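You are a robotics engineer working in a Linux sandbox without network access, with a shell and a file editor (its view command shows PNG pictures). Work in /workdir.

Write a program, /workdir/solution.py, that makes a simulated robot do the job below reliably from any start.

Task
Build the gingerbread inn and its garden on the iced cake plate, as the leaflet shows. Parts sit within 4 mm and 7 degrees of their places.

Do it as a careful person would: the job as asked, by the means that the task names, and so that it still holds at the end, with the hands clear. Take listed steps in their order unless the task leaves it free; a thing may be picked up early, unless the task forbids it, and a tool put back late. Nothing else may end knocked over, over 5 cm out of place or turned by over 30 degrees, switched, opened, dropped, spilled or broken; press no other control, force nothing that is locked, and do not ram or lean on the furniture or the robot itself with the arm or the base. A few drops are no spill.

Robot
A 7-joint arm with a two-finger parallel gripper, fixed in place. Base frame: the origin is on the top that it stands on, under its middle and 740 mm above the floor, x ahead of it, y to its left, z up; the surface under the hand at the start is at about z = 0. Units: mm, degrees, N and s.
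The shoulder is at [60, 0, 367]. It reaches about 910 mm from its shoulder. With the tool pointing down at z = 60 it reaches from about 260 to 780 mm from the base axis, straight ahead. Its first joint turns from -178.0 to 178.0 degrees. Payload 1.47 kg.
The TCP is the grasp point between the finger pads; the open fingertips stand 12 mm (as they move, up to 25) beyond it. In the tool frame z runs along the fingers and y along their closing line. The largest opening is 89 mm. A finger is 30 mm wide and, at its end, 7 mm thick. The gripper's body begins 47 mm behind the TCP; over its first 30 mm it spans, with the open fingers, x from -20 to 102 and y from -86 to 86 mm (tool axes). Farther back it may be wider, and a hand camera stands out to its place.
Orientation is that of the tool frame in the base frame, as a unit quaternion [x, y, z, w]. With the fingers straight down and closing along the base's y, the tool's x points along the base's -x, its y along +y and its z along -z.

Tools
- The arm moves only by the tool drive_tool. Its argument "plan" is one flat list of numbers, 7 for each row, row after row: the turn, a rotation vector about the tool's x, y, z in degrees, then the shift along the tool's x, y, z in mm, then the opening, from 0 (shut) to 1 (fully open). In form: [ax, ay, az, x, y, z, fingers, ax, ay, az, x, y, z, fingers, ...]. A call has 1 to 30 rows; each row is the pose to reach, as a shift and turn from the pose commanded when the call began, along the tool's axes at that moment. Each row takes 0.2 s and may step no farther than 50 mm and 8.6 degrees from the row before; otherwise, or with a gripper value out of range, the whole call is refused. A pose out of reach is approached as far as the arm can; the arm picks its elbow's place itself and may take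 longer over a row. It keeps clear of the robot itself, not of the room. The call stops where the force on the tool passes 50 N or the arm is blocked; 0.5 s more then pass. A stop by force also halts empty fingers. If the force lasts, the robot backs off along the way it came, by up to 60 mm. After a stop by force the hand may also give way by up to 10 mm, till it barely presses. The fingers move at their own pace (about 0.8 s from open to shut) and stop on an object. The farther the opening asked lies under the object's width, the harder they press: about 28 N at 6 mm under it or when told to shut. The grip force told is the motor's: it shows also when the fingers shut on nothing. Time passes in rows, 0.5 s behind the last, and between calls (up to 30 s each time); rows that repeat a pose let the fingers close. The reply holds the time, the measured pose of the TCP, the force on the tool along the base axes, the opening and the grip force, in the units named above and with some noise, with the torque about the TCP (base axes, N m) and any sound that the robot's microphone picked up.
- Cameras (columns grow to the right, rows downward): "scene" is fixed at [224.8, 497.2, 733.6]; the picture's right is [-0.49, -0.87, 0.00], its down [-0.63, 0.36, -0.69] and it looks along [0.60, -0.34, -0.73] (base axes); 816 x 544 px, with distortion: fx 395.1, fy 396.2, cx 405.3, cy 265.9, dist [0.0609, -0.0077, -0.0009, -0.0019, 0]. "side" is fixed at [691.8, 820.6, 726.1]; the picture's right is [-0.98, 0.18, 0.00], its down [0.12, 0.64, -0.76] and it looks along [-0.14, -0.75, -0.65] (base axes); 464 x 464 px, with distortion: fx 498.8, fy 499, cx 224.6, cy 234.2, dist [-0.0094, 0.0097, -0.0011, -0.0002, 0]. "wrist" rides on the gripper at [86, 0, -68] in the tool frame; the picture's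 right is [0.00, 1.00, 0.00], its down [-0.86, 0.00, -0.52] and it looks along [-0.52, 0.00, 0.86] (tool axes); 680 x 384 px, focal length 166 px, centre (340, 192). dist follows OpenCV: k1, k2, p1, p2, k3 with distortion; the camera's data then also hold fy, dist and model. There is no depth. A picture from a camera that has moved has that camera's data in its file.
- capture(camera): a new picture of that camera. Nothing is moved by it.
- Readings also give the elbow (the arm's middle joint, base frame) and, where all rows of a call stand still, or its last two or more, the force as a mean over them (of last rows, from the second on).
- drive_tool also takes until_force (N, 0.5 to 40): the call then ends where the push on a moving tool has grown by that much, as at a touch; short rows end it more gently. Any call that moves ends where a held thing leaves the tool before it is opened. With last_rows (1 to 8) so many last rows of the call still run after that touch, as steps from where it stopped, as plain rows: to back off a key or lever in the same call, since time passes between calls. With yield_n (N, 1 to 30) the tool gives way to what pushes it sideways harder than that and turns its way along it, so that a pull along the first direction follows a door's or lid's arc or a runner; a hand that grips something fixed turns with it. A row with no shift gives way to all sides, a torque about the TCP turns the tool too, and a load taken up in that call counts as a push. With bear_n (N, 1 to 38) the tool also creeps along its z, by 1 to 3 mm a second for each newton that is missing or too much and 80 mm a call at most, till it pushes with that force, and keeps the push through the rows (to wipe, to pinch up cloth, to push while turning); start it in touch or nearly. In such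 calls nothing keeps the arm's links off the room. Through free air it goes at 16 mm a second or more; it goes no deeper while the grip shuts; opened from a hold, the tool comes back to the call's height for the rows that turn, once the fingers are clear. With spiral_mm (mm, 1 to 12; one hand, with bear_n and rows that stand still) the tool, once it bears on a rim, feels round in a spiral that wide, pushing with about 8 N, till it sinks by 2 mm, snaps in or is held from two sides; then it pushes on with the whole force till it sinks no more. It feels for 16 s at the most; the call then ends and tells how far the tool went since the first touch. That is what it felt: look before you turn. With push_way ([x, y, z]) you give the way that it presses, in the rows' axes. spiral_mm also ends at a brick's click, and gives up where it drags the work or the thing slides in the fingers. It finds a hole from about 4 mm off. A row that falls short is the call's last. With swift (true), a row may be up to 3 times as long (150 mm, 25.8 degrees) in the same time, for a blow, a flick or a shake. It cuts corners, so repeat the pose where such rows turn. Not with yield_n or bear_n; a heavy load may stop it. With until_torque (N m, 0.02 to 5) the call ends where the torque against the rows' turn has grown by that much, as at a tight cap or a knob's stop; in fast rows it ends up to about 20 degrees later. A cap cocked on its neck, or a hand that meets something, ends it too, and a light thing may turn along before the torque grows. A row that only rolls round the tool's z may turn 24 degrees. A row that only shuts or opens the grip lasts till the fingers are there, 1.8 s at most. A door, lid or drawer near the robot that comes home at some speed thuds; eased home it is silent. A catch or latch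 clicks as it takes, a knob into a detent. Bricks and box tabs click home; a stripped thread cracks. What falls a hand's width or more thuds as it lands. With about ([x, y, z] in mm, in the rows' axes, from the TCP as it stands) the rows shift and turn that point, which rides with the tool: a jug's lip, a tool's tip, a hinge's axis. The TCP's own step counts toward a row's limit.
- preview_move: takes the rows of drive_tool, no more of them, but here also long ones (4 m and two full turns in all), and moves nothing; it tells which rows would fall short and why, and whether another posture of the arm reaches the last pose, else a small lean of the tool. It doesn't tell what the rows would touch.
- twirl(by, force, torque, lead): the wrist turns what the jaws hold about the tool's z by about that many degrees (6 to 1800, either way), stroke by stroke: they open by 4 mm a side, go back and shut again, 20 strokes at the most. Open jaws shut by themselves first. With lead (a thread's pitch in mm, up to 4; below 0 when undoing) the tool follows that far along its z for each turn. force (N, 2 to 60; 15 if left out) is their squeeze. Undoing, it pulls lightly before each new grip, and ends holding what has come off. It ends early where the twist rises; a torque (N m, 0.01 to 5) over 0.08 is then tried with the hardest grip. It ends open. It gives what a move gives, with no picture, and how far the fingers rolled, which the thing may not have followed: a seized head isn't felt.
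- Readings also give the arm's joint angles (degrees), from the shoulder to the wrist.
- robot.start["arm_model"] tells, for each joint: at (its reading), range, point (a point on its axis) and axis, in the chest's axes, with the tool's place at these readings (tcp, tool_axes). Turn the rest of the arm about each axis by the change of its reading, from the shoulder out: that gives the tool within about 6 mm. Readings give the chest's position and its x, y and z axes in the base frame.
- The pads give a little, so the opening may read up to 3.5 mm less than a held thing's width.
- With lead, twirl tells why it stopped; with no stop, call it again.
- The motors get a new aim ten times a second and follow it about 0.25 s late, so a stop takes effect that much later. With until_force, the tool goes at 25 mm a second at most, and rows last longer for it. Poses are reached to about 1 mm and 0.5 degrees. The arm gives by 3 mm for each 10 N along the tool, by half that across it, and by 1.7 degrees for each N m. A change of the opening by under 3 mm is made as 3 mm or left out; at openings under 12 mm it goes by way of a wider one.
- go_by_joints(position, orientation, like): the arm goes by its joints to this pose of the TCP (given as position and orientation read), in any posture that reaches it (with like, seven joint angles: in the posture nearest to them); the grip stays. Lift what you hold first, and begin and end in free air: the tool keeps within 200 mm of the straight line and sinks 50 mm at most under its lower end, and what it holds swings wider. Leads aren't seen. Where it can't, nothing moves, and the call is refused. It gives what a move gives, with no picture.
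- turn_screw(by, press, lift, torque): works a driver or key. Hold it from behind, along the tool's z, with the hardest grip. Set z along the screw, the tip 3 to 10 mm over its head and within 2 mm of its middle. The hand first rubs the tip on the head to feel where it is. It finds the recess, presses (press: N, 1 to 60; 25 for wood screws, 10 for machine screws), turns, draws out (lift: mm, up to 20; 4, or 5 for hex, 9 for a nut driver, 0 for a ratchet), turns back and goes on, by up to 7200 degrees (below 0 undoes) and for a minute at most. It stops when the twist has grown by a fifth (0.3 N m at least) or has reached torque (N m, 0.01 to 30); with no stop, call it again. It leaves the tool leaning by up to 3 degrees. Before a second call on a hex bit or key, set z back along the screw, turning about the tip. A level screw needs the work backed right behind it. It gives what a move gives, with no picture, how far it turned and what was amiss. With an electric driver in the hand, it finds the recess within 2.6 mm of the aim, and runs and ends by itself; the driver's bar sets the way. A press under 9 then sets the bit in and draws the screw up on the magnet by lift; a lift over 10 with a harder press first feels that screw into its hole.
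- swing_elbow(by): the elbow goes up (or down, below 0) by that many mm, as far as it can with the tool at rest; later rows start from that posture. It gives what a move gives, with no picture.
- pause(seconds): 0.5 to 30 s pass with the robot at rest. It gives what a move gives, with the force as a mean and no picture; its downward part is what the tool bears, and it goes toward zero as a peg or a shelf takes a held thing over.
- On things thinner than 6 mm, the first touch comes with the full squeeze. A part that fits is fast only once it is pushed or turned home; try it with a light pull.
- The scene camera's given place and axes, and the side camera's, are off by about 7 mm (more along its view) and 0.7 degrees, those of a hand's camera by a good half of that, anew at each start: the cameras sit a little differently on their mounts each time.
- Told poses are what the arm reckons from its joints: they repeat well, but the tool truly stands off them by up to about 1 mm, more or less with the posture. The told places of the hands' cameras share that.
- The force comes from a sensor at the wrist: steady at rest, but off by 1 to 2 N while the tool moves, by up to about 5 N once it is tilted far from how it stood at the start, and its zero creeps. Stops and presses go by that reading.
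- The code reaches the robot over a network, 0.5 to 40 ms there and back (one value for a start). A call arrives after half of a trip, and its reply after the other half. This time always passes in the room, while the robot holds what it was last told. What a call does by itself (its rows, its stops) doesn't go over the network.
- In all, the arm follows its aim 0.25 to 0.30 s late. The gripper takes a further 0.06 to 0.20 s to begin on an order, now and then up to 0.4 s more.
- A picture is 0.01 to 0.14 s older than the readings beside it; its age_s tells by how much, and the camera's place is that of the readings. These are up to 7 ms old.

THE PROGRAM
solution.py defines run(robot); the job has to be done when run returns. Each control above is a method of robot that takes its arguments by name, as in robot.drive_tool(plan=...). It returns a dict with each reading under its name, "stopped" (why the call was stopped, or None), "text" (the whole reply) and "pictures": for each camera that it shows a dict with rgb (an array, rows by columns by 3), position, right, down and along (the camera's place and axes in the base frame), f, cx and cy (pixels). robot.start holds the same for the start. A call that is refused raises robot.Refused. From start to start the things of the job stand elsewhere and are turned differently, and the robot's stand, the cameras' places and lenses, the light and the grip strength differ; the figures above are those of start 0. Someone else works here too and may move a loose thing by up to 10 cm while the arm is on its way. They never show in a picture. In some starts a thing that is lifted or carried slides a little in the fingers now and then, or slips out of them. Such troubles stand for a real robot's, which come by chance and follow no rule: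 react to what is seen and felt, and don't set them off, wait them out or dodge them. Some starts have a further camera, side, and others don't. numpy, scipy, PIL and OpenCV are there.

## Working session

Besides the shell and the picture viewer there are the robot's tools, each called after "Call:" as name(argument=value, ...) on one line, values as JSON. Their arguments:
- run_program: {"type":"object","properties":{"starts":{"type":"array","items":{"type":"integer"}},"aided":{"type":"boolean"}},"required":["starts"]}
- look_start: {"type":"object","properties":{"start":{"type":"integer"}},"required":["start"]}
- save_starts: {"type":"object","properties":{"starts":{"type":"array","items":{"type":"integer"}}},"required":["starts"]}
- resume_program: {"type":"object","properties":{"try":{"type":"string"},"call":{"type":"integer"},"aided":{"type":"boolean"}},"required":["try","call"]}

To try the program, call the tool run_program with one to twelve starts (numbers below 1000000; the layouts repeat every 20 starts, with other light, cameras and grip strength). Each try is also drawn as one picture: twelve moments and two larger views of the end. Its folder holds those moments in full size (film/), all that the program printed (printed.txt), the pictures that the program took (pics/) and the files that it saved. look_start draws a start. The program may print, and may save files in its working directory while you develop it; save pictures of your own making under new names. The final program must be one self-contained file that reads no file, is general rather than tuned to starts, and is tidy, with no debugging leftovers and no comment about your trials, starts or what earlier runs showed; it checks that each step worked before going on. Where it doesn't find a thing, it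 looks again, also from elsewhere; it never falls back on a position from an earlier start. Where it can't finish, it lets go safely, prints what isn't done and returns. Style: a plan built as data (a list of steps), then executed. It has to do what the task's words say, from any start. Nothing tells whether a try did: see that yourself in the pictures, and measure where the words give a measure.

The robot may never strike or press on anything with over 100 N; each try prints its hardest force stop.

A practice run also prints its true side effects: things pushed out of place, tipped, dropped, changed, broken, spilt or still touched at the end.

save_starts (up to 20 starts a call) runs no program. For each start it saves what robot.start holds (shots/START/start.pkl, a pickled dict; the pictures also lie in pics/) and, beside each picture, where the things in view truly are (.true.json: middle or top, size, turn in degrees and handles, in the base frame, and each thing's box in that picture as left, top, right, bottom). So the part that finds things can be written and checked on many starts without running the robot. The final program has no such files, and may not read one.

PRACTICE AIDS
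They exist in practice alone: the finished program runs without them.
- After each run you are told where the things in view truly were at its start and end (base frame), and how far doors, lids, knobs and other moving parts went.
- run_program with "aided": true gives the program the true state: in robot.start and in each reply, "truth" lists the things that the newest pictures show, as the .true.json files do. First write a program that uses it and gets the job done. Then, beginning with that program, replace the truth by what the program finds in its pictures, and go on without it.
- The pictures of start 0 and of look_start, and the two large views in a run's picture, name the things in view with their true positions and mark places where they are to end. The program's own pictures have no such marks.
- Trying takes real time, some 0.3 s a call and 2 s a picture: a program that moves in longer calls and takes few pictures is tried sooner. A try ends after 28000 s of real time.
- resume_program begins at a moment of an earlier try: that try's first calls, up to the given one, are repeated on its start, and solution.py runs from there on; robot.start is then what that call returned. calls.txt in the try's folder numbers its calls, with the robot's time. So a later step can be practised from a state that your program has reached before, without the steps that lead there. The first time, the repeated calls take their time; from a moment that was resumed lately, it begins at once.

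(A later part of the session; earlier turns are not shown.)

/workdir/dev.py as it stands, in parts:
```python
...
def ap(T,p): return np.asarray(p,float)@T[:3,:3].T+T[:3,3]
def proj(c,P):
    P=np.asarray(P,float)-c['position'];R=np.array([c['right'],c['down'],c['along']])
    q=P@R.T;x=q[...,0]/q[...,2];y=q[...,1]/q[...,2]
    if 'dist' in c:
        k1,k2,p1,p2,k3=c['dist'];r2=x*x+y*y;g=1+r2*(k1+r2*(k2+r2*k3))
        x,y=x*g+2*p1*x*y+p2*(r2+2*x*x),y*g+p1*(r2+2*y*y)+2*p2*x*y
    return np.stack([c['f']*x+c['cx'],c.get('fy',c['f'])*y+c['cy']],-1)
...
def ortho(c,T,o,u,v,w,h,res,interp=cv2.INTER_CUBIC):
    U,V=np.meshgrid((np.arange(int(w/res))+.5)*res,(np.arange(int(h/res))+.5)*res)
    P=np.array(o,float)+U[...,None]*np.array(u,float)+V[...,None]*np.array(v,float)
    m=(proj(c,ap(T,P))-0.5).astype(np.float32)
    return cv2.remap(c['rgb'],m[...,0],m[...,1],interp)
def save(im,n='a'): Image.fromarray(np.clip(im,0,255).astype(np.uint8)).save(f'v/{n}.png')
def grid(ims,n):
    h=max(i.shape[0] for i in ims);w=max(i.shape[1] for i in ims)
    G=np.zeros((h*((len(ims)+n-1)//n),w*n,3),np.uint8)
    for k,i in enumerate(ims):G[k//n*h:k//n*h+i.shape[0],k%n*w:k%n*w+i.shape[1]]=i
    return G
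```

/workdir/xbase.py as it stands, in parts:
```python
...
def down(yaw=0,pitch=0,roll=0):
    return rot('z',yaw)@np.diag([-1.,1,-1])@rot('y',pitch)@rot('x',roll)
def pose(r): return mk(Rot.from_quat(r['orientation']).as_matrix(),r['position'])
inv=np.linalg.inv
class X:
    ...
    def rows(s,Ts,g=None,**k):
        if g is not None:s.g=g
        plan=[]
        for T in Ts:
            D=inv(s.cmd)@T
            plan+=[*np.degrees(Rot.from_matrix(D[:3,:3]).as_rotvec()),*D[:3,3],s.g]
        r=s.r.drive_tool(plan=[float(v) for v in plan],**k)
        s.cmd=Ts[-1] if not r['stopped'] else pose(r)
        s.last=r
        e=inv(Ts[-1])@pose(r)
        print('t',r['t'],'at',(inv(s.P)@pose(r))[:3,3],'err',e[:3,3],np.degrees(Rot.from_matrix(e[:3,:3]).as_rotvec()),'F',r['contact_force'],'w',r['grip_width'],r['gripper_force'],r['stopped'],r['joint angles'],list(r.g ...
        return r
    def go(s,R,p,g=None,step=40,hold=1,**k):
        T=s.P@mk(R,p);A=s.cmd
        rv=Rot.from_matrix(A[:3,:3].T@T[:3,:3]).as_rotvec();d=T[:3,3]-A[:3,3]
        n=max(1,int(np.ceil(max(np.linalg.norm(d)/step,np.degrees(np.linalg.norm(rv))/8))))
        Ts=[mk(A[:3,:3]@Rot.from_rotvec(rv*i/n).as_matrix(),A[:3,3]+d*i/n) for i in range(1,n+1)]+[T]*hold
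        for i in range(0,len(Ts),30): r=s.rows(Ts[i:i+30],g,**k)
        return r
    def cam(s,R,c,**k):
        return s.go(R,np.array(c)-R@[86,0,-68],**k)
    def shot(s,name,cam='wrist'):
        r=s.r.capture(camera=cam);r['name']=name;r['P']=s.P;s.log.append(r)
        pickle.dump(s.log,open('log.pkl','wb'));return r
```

Call:
run_program(starts=[3], aided=true)

```text
start 3: the program ran to its end; ended at 53 s after 56 calls; force stops 0; side effects: none; picture: runs/002_start3/film.png
truly, at the start (base frame, mm): iced cake plate middle [325.0, -348.0, 29.0], turned 0.0 degrees; gingerbread side wall middle [45.0, -460.0, 44.0], turned 0.0 degrees; gingerbread gable middle [46.0, -252.0, 77.0], turned 0.0 degrees; gingerbread roof middle [45.0, -356.0, 62.0], turned 0.0 degrees; split fir biscuit middle [551.0, -308.0, 52.0], turned 0.0 degrees; pointed fir biscuit middle [551.0, -256.0, 60.0], turned 0.0 degrees; gingerbread fence middle [560.0, -360.0, 32.0], turned 0.0 degrees; gingerbread side wall middle [44.0, -512.0, 44.0], turned 0.0 degrees; gingerbread gable middle [46.0, -304.0, 77.0], turned 0.0 degrees; gingerbread roof middle [45.0, -408.0, 62.0], turned 0.0 degrees; split fir biscuit middle [651.0, -309.0, 52.0], turned 0.0 degrees; pointed fir biscuit middle [651.0, -257.0, 60.0], turned 0.0 degrees; gingerbread fence middle [560.0, -412.0, 32.0], turned 0.0 degrees; gingerbread sign middle [660.0, -375.0, 45.0], turned 0.0 degrees; short peppermint stick middle [409.0, -518.0, 44.0], turned 0.0 degrees; short peppermint stick middle [464.0, -519.0, 44.0], turned 0.0 degrees
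truly, at the end (base frame, mm): iced cake plate middle [325.0, -348.0, 29.0], turned 0.0 degrees; gingerbread side wall middle [45.0, -460.0, 44.0], turned 0.0 degrees; gingerbread gable middle [46.0, -252.0, 77.0], turned 0.0 degrees; gingerbread roof middle [45.0, -356.0, 62.0], turned 0.0 degrees; split fir biscuit middle [551.0, -308.0, 52.0], turned 0.0 degrees; pointed fir biscuit middle [551.0, -256.0, 60.0], turned 0.0 degrees; gingerbread fence middle [560.0, -360.0, 32.0], turned 0.0 degrees; gingerbread side wall middle [44.0, -512.0, 44.0], turned 0.0 degrees; gingerbread gable middle [46.0, -304.0, 77.0], turned 0.0 degrees; gingerbread roof middle [45.0, -408.0, 62.0], turned 0.0 degrees; split fir biscuit middle [651.0, -309.0, 52.0], turned 0.0 degrees; pointed fir biscuit middle [651.0, -257.0, 60.0], turned 0.0 degrees; gingerbread fence middle [560.0, -412.0, 32.0], turned 0.0 degrees; gingerbread sign middle [660.0, -375.0, 45.0], turned 0.0 degrees; short peppermint stick middle [409.0, -518.0, 44.0], turned 0.0 degrees; short peppermint stick middle [464.0, -519.0, 44.0], turned 0.0 degrees
 -0.06] [-0.1  -0.03 -0.15] F [-0.2, 0.2, 0.0] w 88.8 0.1 None [-67.4, 37.2, 49.2, 108.4, -17.1, 53.0, 77.9] []
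t 27.7 at [110.2 135.6 191.4] err [ 0.11 -0.2   0.15] [-0.02  0.05 -0.16] F [-0.1, -0.1, -0.1] w 88.8 0.0 None [-93.4, 20.3, 60.4, 127.7, -6.6, 50.6, 61.1] []
t 29.3 at [-10.5 131.8 109.5] err [-0.18  0.5   0.27] [ 0.08 -0.11 -0.08] F [0.0, 0.3, -0.3] w 88.8 0.1 None [-101.6, 10.4, 56.3, 153.8, -12.4, 24.5, 55.8] []
t 30.7 at [110.4 131.8 109.9] err [-0.21 -0.4  -0.13] [-0.17 -0.02 -0.24] F [-0.2, 0.0, -0.4] w 88.8 0.0 None [-78.3, 26.6, 44.8, 133.1, -26.8, 33.5, 76.9] []
t 32.1 at [230.8 132.3 110. ] err [-0.72 -0.8  -0.18] [-0.09 -0.11 -0.24] F [-0.1, 0.1, -0.3] w 88.8 0.0 None [-60.7, 41.4, 39.3, 108.0, -29.8, 44.4, 83.9] []
t 33.7 at [110.5 100.9 146.6] err [-0.23 -0.5   0.04] [-0.1   0.13 -0.15] F [-0.1, -0.1, -0.5] w 88.8 0.0 None [-88.2, 30.0, 51.8, 123.8, -15.7, 47.5, 63.2] []
t 35.4 at [  0.3  -0.6 250.4] err [ 0.6 -0.3 -0.4] [ 0.08 -0.24 -0.08] F [0.1, -0.1, -0.2] w 88.8 0.1 None [-109.5, -0.5, 56.7, 130.6, 0.8, 49.7, 36.5] []
t 38.4 at [-280.5 -189.2  106.2] err [-0.03  0.5   0.4 ] [ 0.15  0.22 -0.1 ] F [-0.1, 0.0, -0.1] w 88.8 0.1 None [-117.6, 46.4, 32.4, 93.6, -25.7, 63.4, 14.4] []
t 39.6 at [-279.4 -144.4  162.3] err [ 0.4 -0.6 -0.3] [ 0.16  0.16 -0.  ] F [0.0, 0.0, -0.6] w 88.8 0.1 None [-129.3, 23.3, 38.5, 122.5, -21.9, 40.8, 13.7] []
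t 41.2 at [-280.    -4.   212.5] err [ 0.   0.  -0.5] [ 0.    0.   -0.08] F [0.0, -0.2, -0.4] w 88.8 0.0 None [-136.2, -16.2, 44.6, 149.9, 16.7, 43.0, -15.3] []
t 43.8 at [ -29.1 -173.7   97.7] err [ 0.24 -0.9   0.23] [-0.01 -0.06 -0.08] F [0.0, 0.0, -0.2] w 88.8 0.0 None [-97.1, 52.2, 38.8, 90.0, -30.6, 59.3, 40.8] []
t 45.5 at [ 110.4 -173.5  128.2] err [-0.04 -0.4  -0.23] [-0.01 -0.06 -0.08] F [-0.1, 0.0, -0.3] w 88.8 0.0 None [-78.1, 61.5, 38.5, 65.4, -29.1, 71.3, 47.5] []
t 47.6 at [ 189.  -172.9  123.5] err [-1.55 91.   -5.35] [ 0.16 -0.07 -0.01] F [-0.1, 0.0, 0.2] w 88.8 0.0 None [-57.6, 80.6, 33.6, 23.2, -26.4, 87.0, 44.3] []
t 50.0 at [189.3 -63.3 124.1] err [-1.26 90.7  -6.01] [ 0.08 -0.15 -0.01] F [-0.2, 0.0, 0.1] w 88.8 0.0 None [-65.7, 51.5, 29.7, 80.8, -17.8, 60.5, 55.3] []
t 51.4 at [189.1  17.  163.6] err [-1.47 90.9  -5.46] [ 0.24  0.01 -0.02] F [-0.3, 0.1, -0.3] w 88.8 0.1 None [-66.2, 37.9, 32.8, 98.0, -14.0, 55.8, 60.5] []
t 53.4 at [189.3  38.6 123.5] err [ 3.21 90.7  -5.16] [-0.06  0.    0.23] F [-0.2, 0.2, -0.4] w 88.8 0.0 None [-36.0, 29.4, 8.2, 117.9, -64.7, 34.3, 116.5] []
```

```bash
cd /workdir && ls runs/002_start3 runs/002_start3/pics | head -60; sed -n 2,42p runs/002_start3/printed.txt | cut -c1-260; head -20 runs/002_start3/calls.txt | cut -c1-200
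```

```text
runs/002_start3:
calls.txt
film
film.png
log.pkl
pics
printed.txt
solution.py

runs/002_start3/pics:
000_scene.json
000_scene.png
000_side.json
000_side.png
000_wrist.json
000_wrist.png
003_wrist.json
003_wrist.png
006_wrist.json
006_wrist.png
008_wrist.json
008_wrist.png
010_wrist.json
010_wrist.png
012_wrist.json
012_wrist.png
015_wrist.json
015_wrist.png
017_wrist.json
017_wrist.png
021_wrist.json
021_wrist.png
023_wrist.json
023_wrist.png
025_wrist.json
025_wrist.png
029_wrist.json
029_wrist.png
031_wrist.json
031_wrist.png
033_wrist.json
033_wrist.png
037_wrist.json
037_wrist.png
039_wrist.json
039_wrist.png
041_wrist.json
041_wrist.png
046_wrist.json
046_wrist.png
048_wrist.json
048_wrist.png
051_wrist.json
051_wrist.png
053_wrist.json
053_wrist.png
055_wrist.json
055_wrist.png
058_wrist.json
058_wrist.png
t 1.2 at [-142.3   -0.3  329.6] err [ 0.1 -0.3  0.4] [-0.11  0.    0.11] F [0.1, 0.1, -0.2] w 88.8 0.1 None [-74.2, -19.3, 3.2, 135.9, 1.3, 63.5, 108.4] []
t: 1.2
position: [182.7, -348.3, 329.6]
orientation: [0.001, 1.0, 0.001, 0.0]
contact_force: [0.1, 0.1, -0.2]
moment: [-0.02, 0.02, 0.0]
grip_width: 88.8
gripper_force: 0.1
joint angles: [-74.2, -19.3, 3.2, 135.9, 1.3, 63.5, 108.4]
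elbow: [49.9, 46.0, 661.1]
joints allow a turn about the tool's z of: [70.0, -340.0]
chest position: [-0.2, 0.1, 367.0]
chest axes: [[1.0, 0.0, 0.0], [0.0, 1.0, 0.0], [0.0, 0.0, 1.0]] dict_keys(['stopped', 'text', 't', 'position', 'orientation', 'contact_force', 'moment', 'grip_width', 'gripper_force', 'joint angles', 'elbow', "joints allow a turn about the tool's z of", 'chest
t 4.3 at [  0.1  18.8 226.8] err [-0.41 -0.1   0.48] [-0.02  0.    0.08] F [0.1, -0.1, -0.3] w 88.8 0.1 None [-67.7, -9.1, 20.2, 151.4, -52.9, 22.0, 90.2] []
taken dict_keys(['stopped', 'text', 'taken', 'truth', 'pictures', 'name', 'P'])
t 6.1 at [-89.6  19.2  87.5] err [-0.39 -0.4  -0.33] [-0.04  0.02  0.16] F [0.2, 0.1, -0.2] w 88.8 0.1 None [-81.3, 14.4, 19.0, 150.2, -124.4, 21.6, 147.9] []
t 7.5 at [ 0.6 19.1 87.2] err [-0.46 -0.6  -0.02] [-0.02  0.    0.08] F [0.2, 0.1, -0.2] w 88.8 0.0 None [-71.6, 20.6, 22.6, 142.0, -104.4, 27.2, 138.1] []
t 8.9 at [90.3 19.4 87.4] err [-0.62 -0.3  -0.35] [-0.06  0.    0.23] F [0.2, 0.0, -0.2] w 88.8 0.0 None [-65.0, 29.1, 27.3, 130.2, -90.9, 34.9, 130.4] []
t 10.3 at [ 89.9 -37.5  88.2] err [ 0.4   0.1  -0.03] [-0.07 -0.18 -0.09] F [-0.1, 0.1, 0.1] w 88.8 0.0 None [-81.0, 37.5, 35.0, 118.3, -54.1, 33.2, 83.8] []
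t 11.7 at [  0.  -37.2  88.5] err [ 0.15  0.   -0.38] [ 0.01 -0.1  -0.08] F [0.1, 0.0, 0.1] w 88.8 0.1 None [-92.0, 29.4, 34.1, 131.4, -56.5, 24.8, 79.4] []
t 13.1 at [-89.7 -36.7  88.3] err [-0.37 -0.3  -0.27] [ 0.01 -0.1  -0.08] F [0.0, -0.2, -0.4] w 88.8 0.1 None [-103.3, 23.1, 31.9, 141.0, -58.3, 17.3, 71.3] []
t 15.1 at [  0.6   0.6 250.3] err [-0.6 -0.6 -0.3] [ 0.    0.16 -0.16] F [0.0, -0.1, -0.1] w 88.8 0.0 None [-120.3, -1.2, 67.5, 130.9, 1.4, 49.5, 36.2] []
t 17.0 at [ -9.8 220.9 256.3] err [-0.15 -0.2   0.33] [ 0.14  0.21 -0.18] F [-0.2, 0.1, 0.0] w 88.8 0.0 None [-90.0, -38.9, 50.1, 149.8, 39.8, 75.4, 23.4] []
t 18.4 at [110.3 221.5 257. ] err [-0.91 -0.3  -0.2 ] [ 0.06  0.13 -0.17] F [-0.1, -0.1, -0.1] w 88.8 0.2 None [-106.4, -19.1, 76.9, 131.7, 34.6, 65.9, 40.2] []
t 19.8 at [230.1 221.  256.7] err [-0.35 -0.1  -0.03] [ 0.06  0.13 -0.17] F [-0.2, -0.2, 0.1] w 88.8 0.0 None [-145.2, -31.2, 115.0, 106.6, 43.3, 73.4, 43.3] []
t 21.6 at [110.  180.6 276.7] err [ 0.03  0.   -0.14] [ 0.07  0.14 -0.09] F [-0.3, -0.2, 0.3] w 88.8 0.1 None [-113.0, -12.7, 79.1, 126.6, 26.9, 67.3, 41.8] []
t 23.2 at [-10.5 175.5 170.9] err [0.34 0.5  0.61] [ 0.15  0.06 -0.1 ] F [-0.1, 0.1, -0.2] w 88.8 0.1 None [-107.0, -16.9, 67.6, 151.2, 35.0, 51.7, 22.4] []
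t 24.7 at [110.4 175.4 171.7] err [ 0.23 -0.4  -0.19] [-0.1  -0.03 -0.15] F [-0.2, -0.3, -0.1] w 88.8 0.0 None [-91.9, 19.7, 62.1, 133.3, -6.3, 45.1, 64.6] []
t 26.1 at [230.  175.9 171.7] err [-0.26  0.   -0.06] [-0.1  -0.03 -0.15] F [-0.2, 0.2, 0.0] w 88.8 0.1 None [-67.4, 37.2, 49.2, 108.4, -17.1, 53.0, 77.9] []
t 27.7 at [110.2 135.6 191.4] err [ 0.11 -0.2   0.15] [-0.02  0.05 -0.16] F [-0.1, -0.1, -0.1] w 88.8 0.0 None [-93.4, 20.3, 60.4, 127.7, -6.6, 50.6, 61.1] []
t 29.3 at [-10.5 131.8 109.5] err [-0.18  0.5   0.27] [ 0.08 -0.11 -0.08] F [0.0, 0.3, -0.3] w 88.8 0.1 None [-101.6, 10.4, 56.3, 153.8, -12.4, 24.5, 55.8] []
t 30.7 at [110.4 131.8 109.9] err [-0.21 -0.4  -0.13] [-0.17 -0.02 -0.24] F [-0.2, 0.0, -0.4] w 88.8 0.0 None [-78.3, 26.6, 44.8, 133.1, -26.8, 33.5, 76.9] []
t 32.1 at [230.8 132.3 110. ] err [-0.72 -0.8  -0.18] [-0.09 -0.11 -0.24] F [-0.1, 0.1, -0.3] w 88.8 0.0 None [-60.7, 41.4, 39.3, 108.0, -29.8, 44.4, 83.9] []
t 33.7 at [110.5 100.9 146.6] err [-0.23 -0.5   0.04] [-0.1   0.13 -0.15] F [-0.1, -0.1, -0.5] w 88.8 0.0 None [-88.2, 30.0, 51.8, 123.8, -15.7, 47.5, 63.2] []
t 35.4 at [  0.3  -0.6 250.4] err [ 0.6 -0.3 -0.4] [ 0.08 -0.24 -0.08] F [0.1, -0.1, -0.2] w 88.8 0.1 None [-109.5, -0.5, 56.7, 130.6, 0.8, 49.7, 36.5] []
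t 38.4 at [-280.5 -189.2  106.2] err [-0.03  0.5   0.4 ] [ 0.15  0.22 -0.1 ] F [-0.1, 0.0, -0.1] w 88.8 0.1 None [-117.6, 46.4, 32.4, 93.6, -25.7, 63.4, 14.4] []
t 39.6 at [-279.4 -144.4  162.3] err [ 0.4 -0.6 -0.3] [ 0.16  0.16 -0.  ] F [0.0, 0.0, -0.6] w 88.8 0.1 None [-129.3, 23.3, 38.5, 122.5, -21.9, 40.8, 13.7] []
t 41.2 at [-280.    -4.   212.5] err [ 0.   0.  -0.5] [ 0.    0.   -0.08] F [0.0, -0.2, -0.4] w 88.8 0.0 None [-136.2, -16.2, 44.6, 149.9, 16.7, 43.0, -15.3] []
t 43.8 at [ -29.1 -173.7   97.7] err [ 0.24 -0.9   0.23] [-0.01 -0.06 -0.08] F [0.0, 0.0, -0.2] w 88.8 0.0 None [-97.1, 52.2, 38.8, 90.0, -30.6, 59.3, 40.8] []
t 45.5 at [ 110.4 -173.5  128.2] err [-0.04 -0.4  -0.23] [-0.01 -0.06 -0.08] F [-0.1, 0.0, -0.3] w 88.8 0.0 None [-78.1, 61.5, 38.5, 65.4, -29.1, 71.3, 47.5] []
t 47.6 at [ 189.  -172.9  123.5] err [-1.55 91.   -5.35] [ 0.16 -0.07 -0.01] F [-0.1, 0.0, 0.2] w 88.8 0.0 None [-57.6, 80.6, 33.6, 23.2, -26.4, 87.0, 44.3] []
1 1.2 s drive_tool
2 4.3 s drive_tool
3 4.4 s capture
4 6.1 s drive_tool
5 6.2 s capture
6 7.5 s drive_tool
7 7.6 s capture
8 8.9 s drive_tool
9 9.0 s capture
10 10.3 s drive_tool
11 10.4 s capture
12 11.7 s drive_tool
13 11.8 s capture
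14 13.1 s drive_tool
15 13.2 s capture
16 15.1 s drive_tool
17 17.0 s drive_tool
18 17.1 s capture
19 18.4 s drive_tool
20 18.5 s capture
```

```bash
cd /workdir && cat > t.py <<'E'
from dev import *
L=pickle.load(open('runs/002_start3/log.pkl','rb'))
ims=[l['pictures']['wrist']['rgb'] for l in L if l['name']=='leaf']
save(grid(ims,3))
E
python3 t.py
```

```text
(no output)
```

View /workdir/v/a.png

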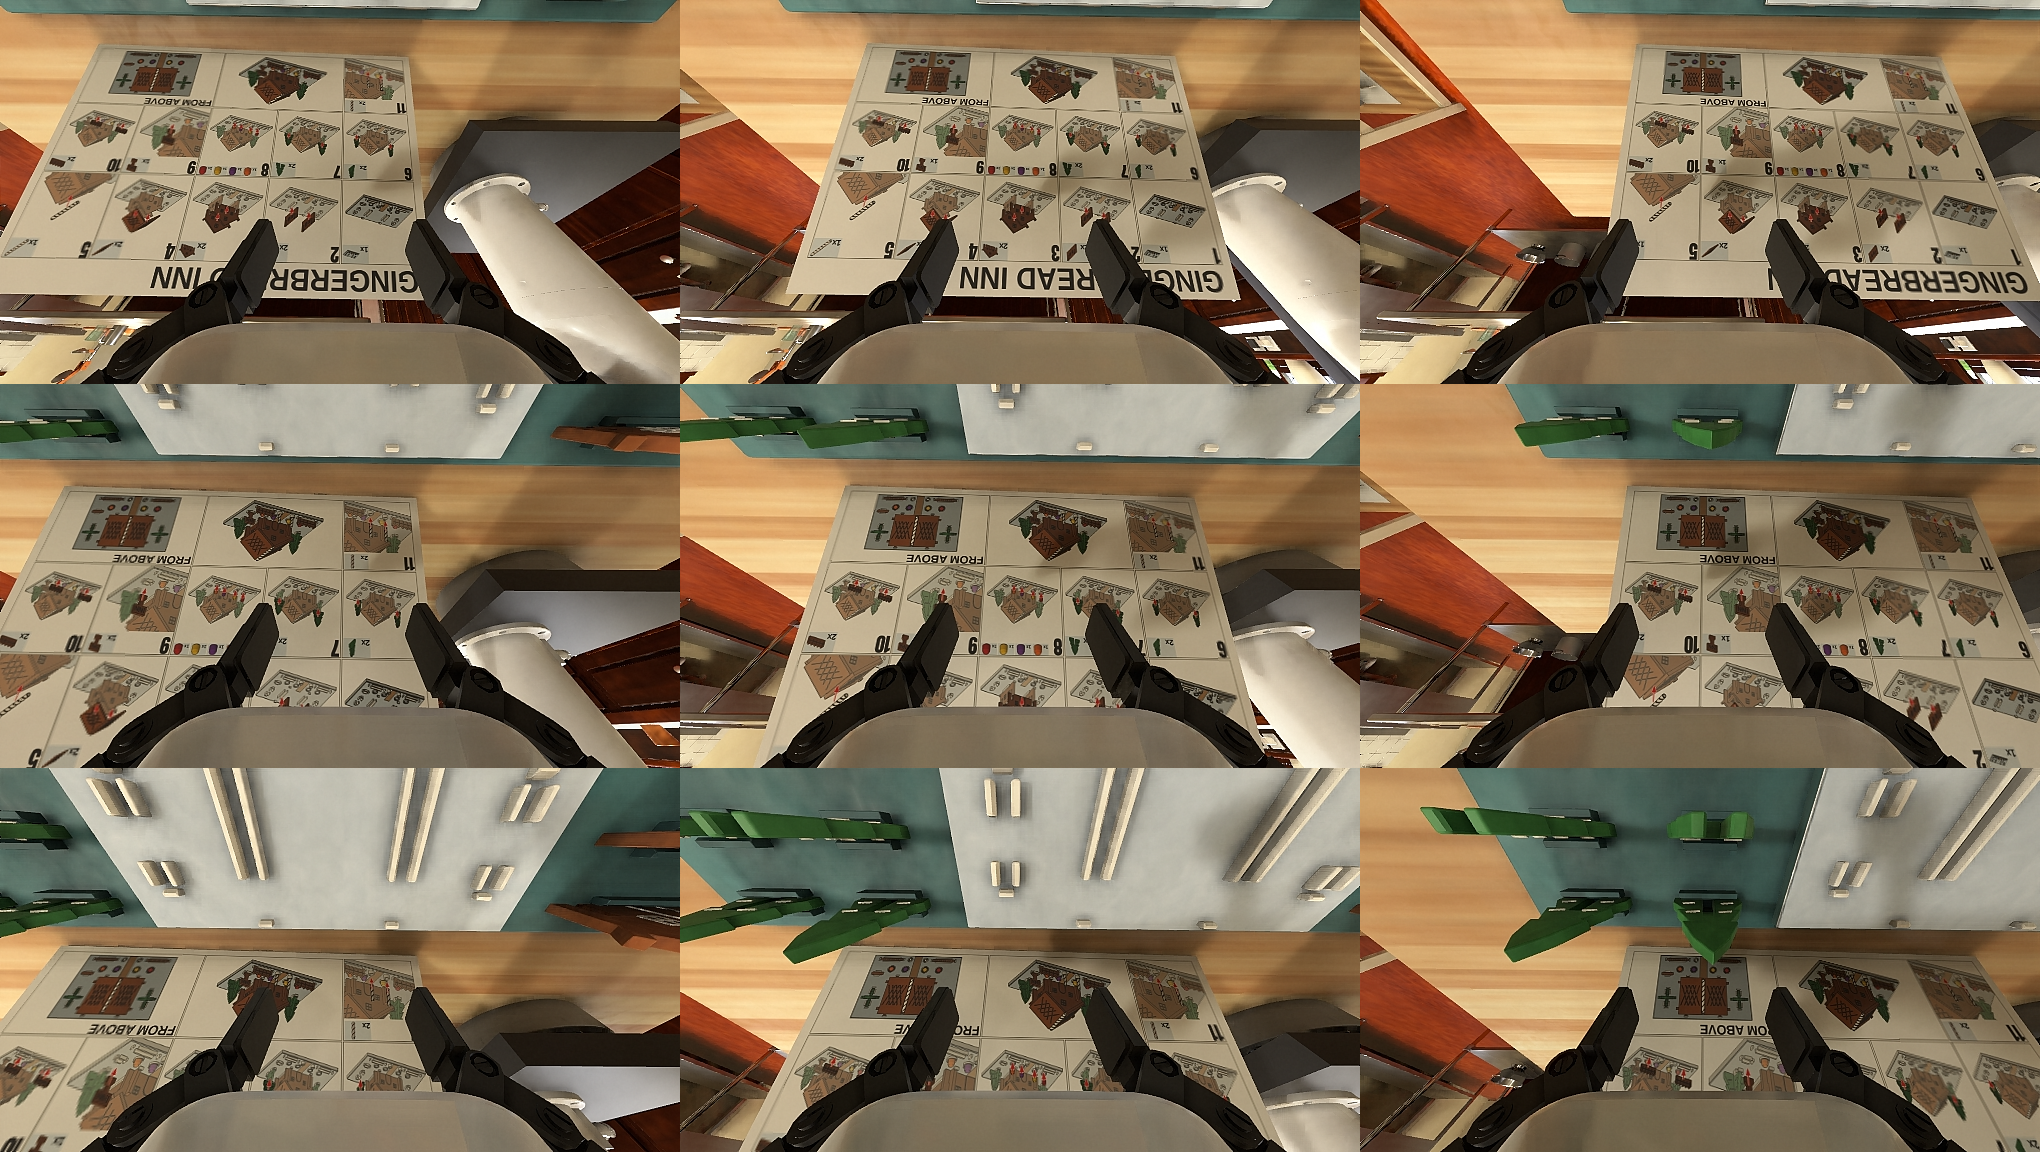

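```bash
cd /workdir && cat > t.py <<'E'
from dev import *
from scipy.optimize import least_squares
L=pickle.load(open('runs/002_start3/log.pkl','rb'));T=L[0]['P']
cs=[l['pictures']['wrist'] for l in L if l['name']=='leaf']
def tri(obs):
    r=least_squares(lambda p:np.concatenate([proj(cs[i],ap(T,p))-np.array(u)+(i%3*680,i//3*384) for i,u in obs]),[0,200,100]);print(r.x,r.fun)
tri([(0,(101,45)),(1,(867,44)),(2,(1638,44)),(3,(67,486)),(5,(1628,486))])
tri([(0,(409,56)),(1,(1173,56)),(2,(1940,56)),(3,(414,498)),(5,(1971,498))])
tri([(1,(787,294)),(2,(1600,294))])
cs=[l['pictures']['wrist'] for l in L if l['name']=='plate']
ims=[ortho(c,T,(-170,120,22),(1,0,0),(0,-1,0),340,240,0.34) for c in cs[1:4]]
ims.append(ortho(cs[5],T,(-170,120,22),(1,0,0),(0,-1,0),340,240,0.34))
save(grid(ims,2))
E
python3 t.py
```

```text
[316.02 142.77   2.17] [-0.88 -0.59  1.8  -0.33 -0.71  0.43  0.12  0.49 -0.3  -0.06]
[-101.09  154.59    5.7 ] [-2.05  0.46  1.19 -0.4   0.4   0.32  1.1  -0.02 -0.7  -0.31]
[320.31 290.89 263.8 ] [ 0.   -0.59 -0.    0.59]
```

View /workdir/v/a.png

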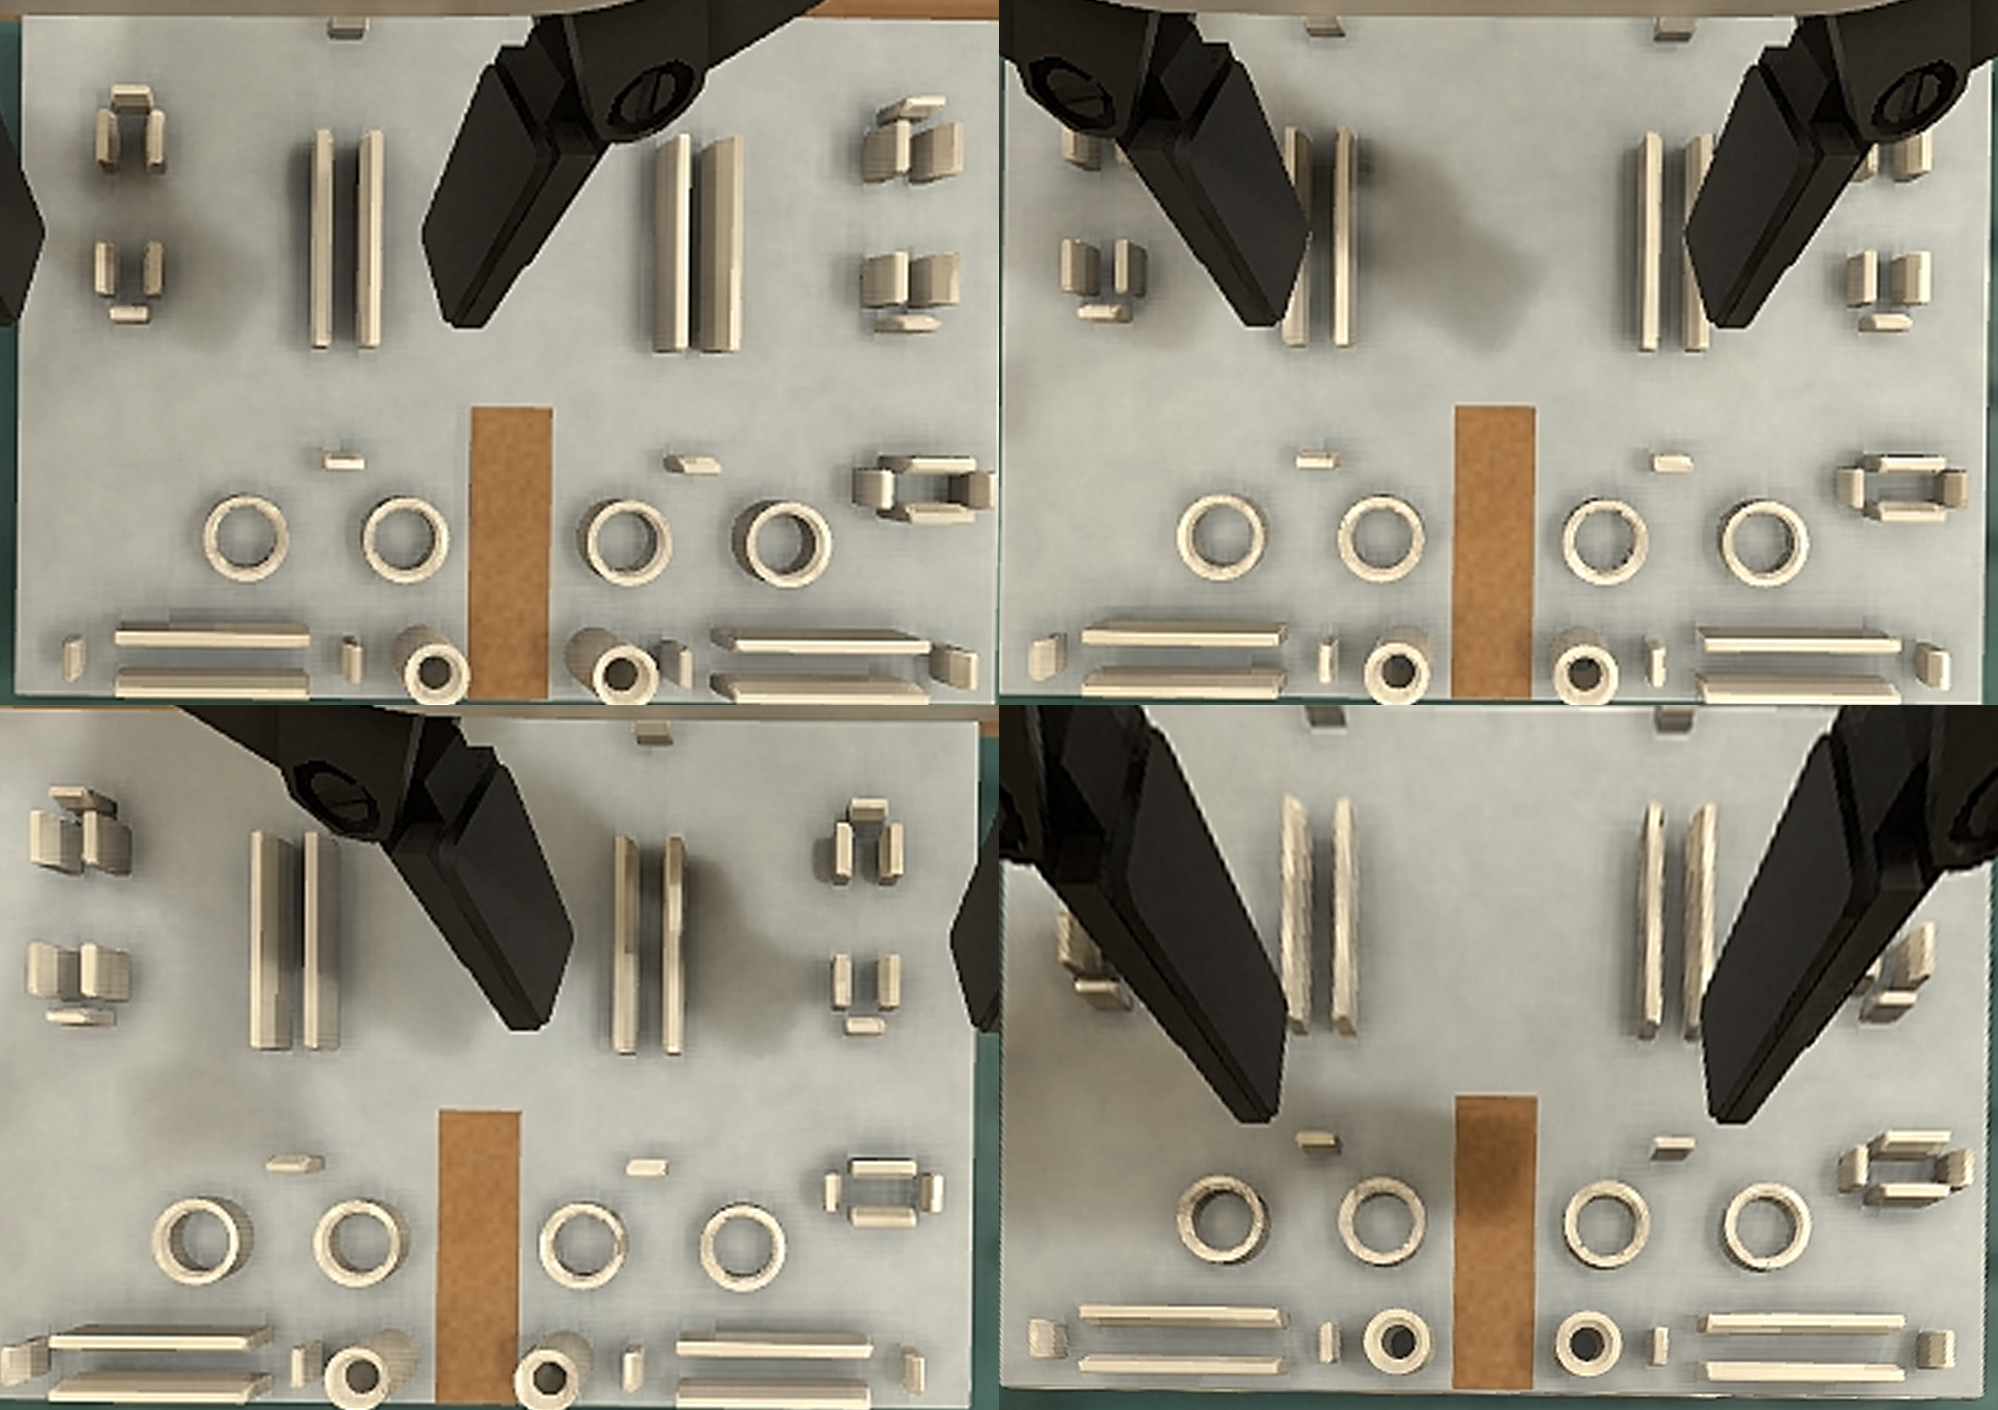

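```bash
cd /workdir && cat > t.py <<'E'
from dev import *
L=pickle.load(open('runs/002_start3/log.pkl','rb'));T=L[0]['P']
cs=[l['pictures']['wrist'] for l in L if l['name'] not in('leaf','plate')]
save(grid([c['rgb'][::-1,::-1] for c in cs],3))
E
python3 t.py
```

```text
(no output)
```

View /workdir/v/a.png

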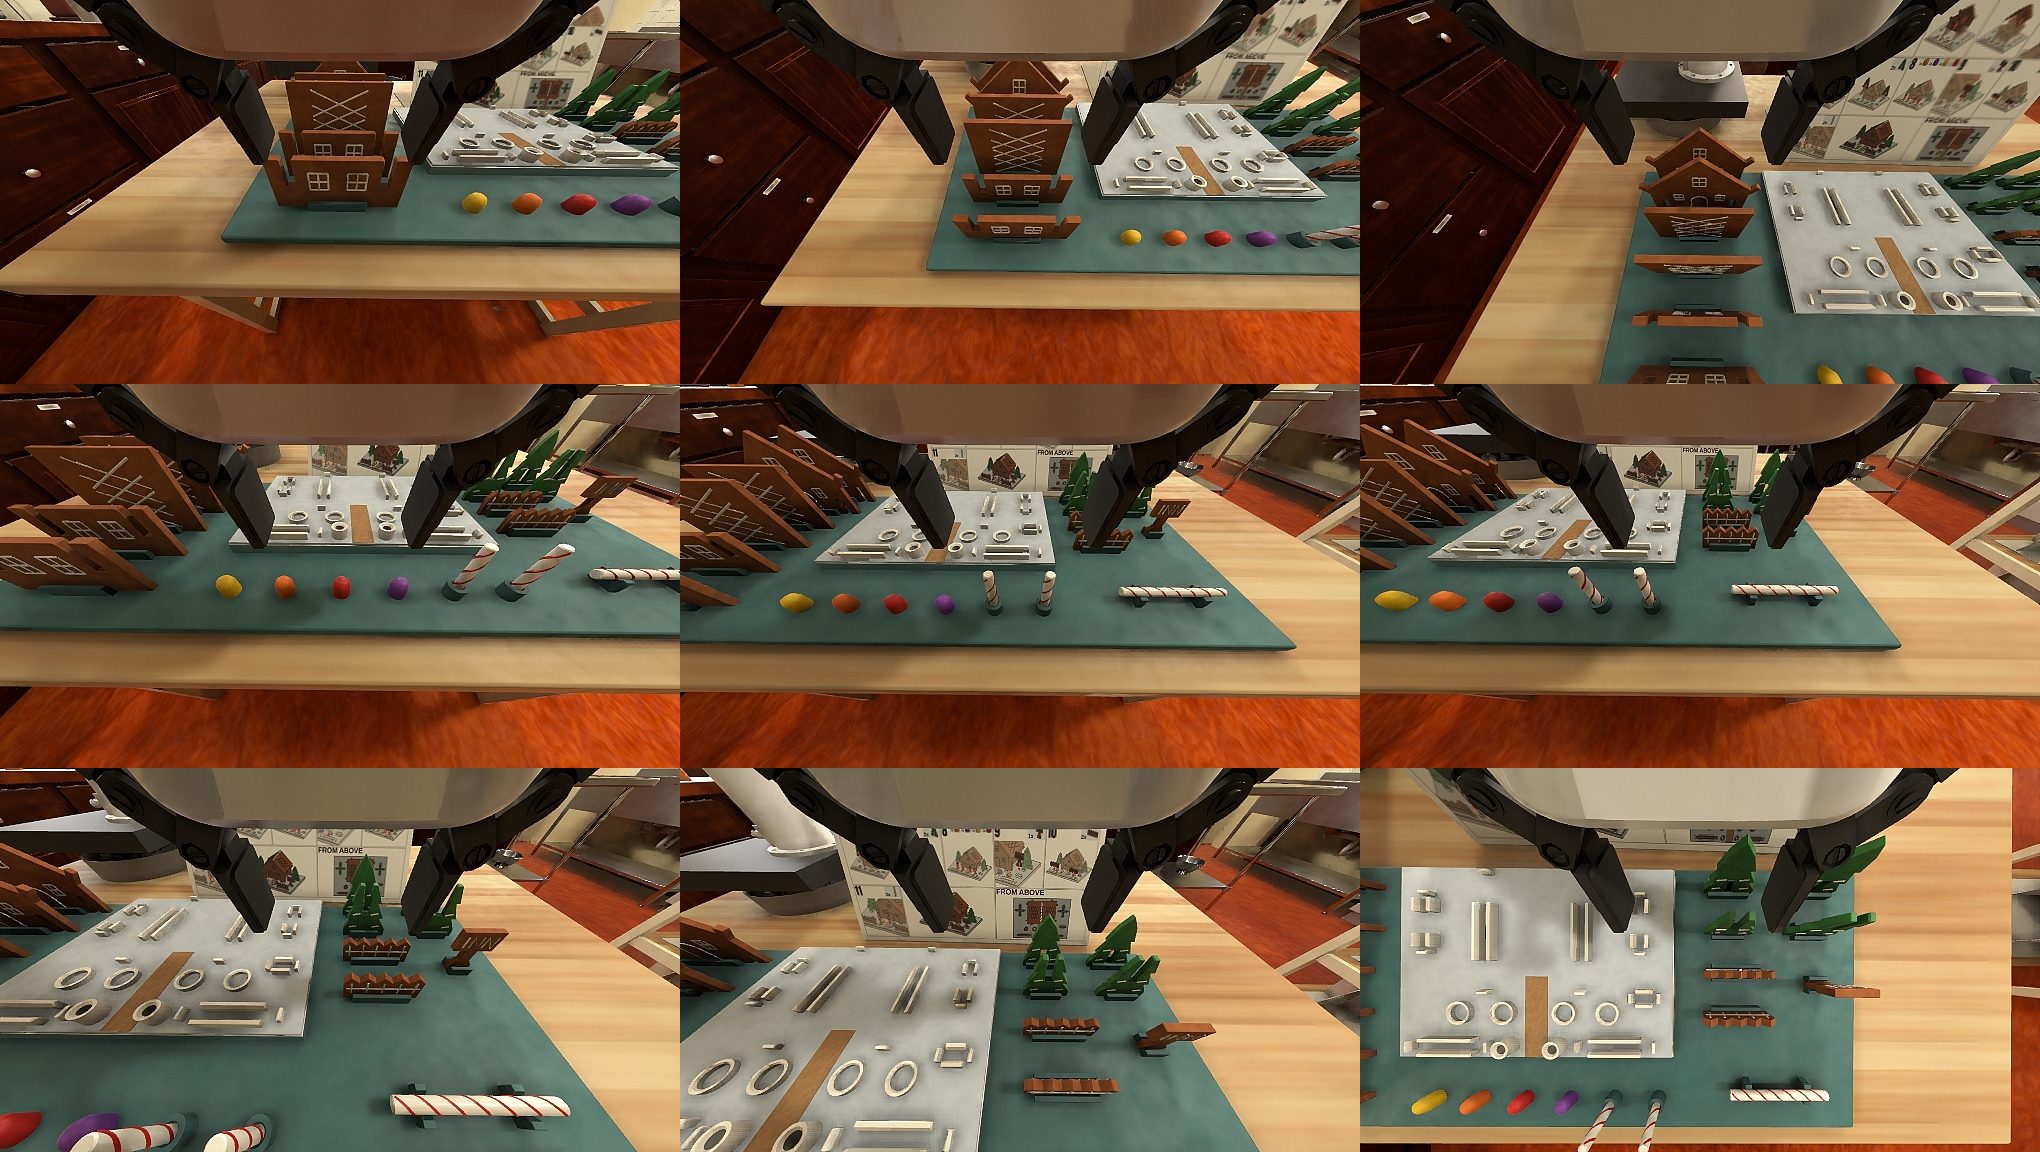

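```bash
cd /workdir && python3 - <<'E'
s=open('xbase.py').read()
s=s.replace("s.cmd=Ts[-1] if not r['stopped'] else pose(r)\n","e=inv(Ts[-1])@pose(r)\n        short=np.linalg.norm(e[:3,3])>6 or np.linalg.norm(Rot.from_matrix(e[:3,:3]).as_rotvec())>.05\n        if short or r['stopped']: print(r['text'])\n        s.cmd=Ts[-1] if not (r['stopped'] or short) else pose(r)\n")
s=s.replace(",r['joint angles'],list(r.get('pictures',{})))",",r['joint angles'])")
s=s.replace("r['name']=name;","r['name']=name;r['read']={k:v for k,v in s.last.items() if k!='pictures'};r['cmd']=s.cmd;")
open('xbase.py','w').write(s)
E
cat > x1.py <<'E'
def run(robot):
    x=X(robot)
    p=(inv(x.P)@x.cmd)[:3,3]
    x.go(down(0),[p[0],0,330])
    x.go(down(90,-30),[0,60,300])
    def leaf(cx,s,d=102):
        x.cam(down(90,-60),[cx,152-0.028*cx+.5*s-.866*d,4+.866*s+.5*d]);x.shot('leaf')
    for cx in(-40,60,160,260): leaf(cx,195)
    for cx in(260,160,60,-40): leaf(cx,125 if cx>100 else 110)
    for cx in(-40,30,95): leaf(cx,35)
    leaf(95,125);leaf(240,125)
    x.go(down(90,-30),[100,60,300])
    x.go(down(0,0),[0,0,250])
    # plate with camera on -x side
    for cx,cy in((-130,50),(-60,50),(40,50),(40,-20),(40,-90),(-60,-90),(-130,-90),(-130,-20)):
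        x.cam(down(0,0),[cx,cy,150]) if cx>-100 else x.cam(down(0,0),[cx,cy,165]);x.shot('plate0')
    x.go(down(0,0),[100,-20,200])
    for cy in(90,40,-20,-70,-170):
        x.cam(down(0,0),[140,cy,210 if cy>-100 else 180]);x.shot('right0')
    x.go(down(0,0),[0,-100,250])
    for cy in(-140,-90,-35,15,68):
        x.cam(down(0,0),[-400,cy,250]);x.shot('left0')
    x.go(down(90,0),[-100,-20,250])
    x.go(down(180,0),[-100,-20,250])
    for cy in(68,15,-35,-90,-140):
        x.cam(down(180,-20),[-60,cy,130]);x.shot('left180')
    for cy in(-140,-90,-35,15,68):
        x.cam(down(180,0),[-190,cy,250]);x.shot('left180')
    x.go(down(180,0),[0,-20,250])
    for cx,cy in((130,50),(50,50),(50,-60),(130,-60)):
        x.cam(down(180,0),[cx,cy,165]);x.shot('plate180')
    x.go(down(90,0),[0,-20,250])
    for cx in(-120,-40,40,120):
        x.cam(down(90,0),[cx,-110,135]);x.shot('plate90')
    for cx in(120,60,0,-60,-120):
        x.cam(down(90,0),[cx,-200,175]);x.shot('plate90')
    x.cam(down(90,-15),[-280,-290,200])
    x.cam(down(90,-30),[-280,-310,100]);x.shot('wall')
    x.cam(down(90,0),[-280,-230,230]);x.shot('wall')
    x.cam(down(90,0),[-280,-140,230]);x.shot('wall')
    x.cam(down(90,0),[-280,-60,260]);x.shot('wall')
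    x.cam(down(90,0),[0,-60,260])
    for cx,cy,cz in((230,-130,170),(230,-70,200),(230,-20,210),(320,-20,210),(320,-90,170),(280,-200,150)):
        x.cam(down(90,5),[cx,cy,cz]);x.shot('right90')
    x.cam(down(90,0),[0,-60,330])
    for g in(.8,.6,.45,.3,.2,.1,0):
        x.rows([x.cmd]*3,g);x.shot('finger')
E
cat xbase.py x1.py > solution.py
```

```text
(no output)
```

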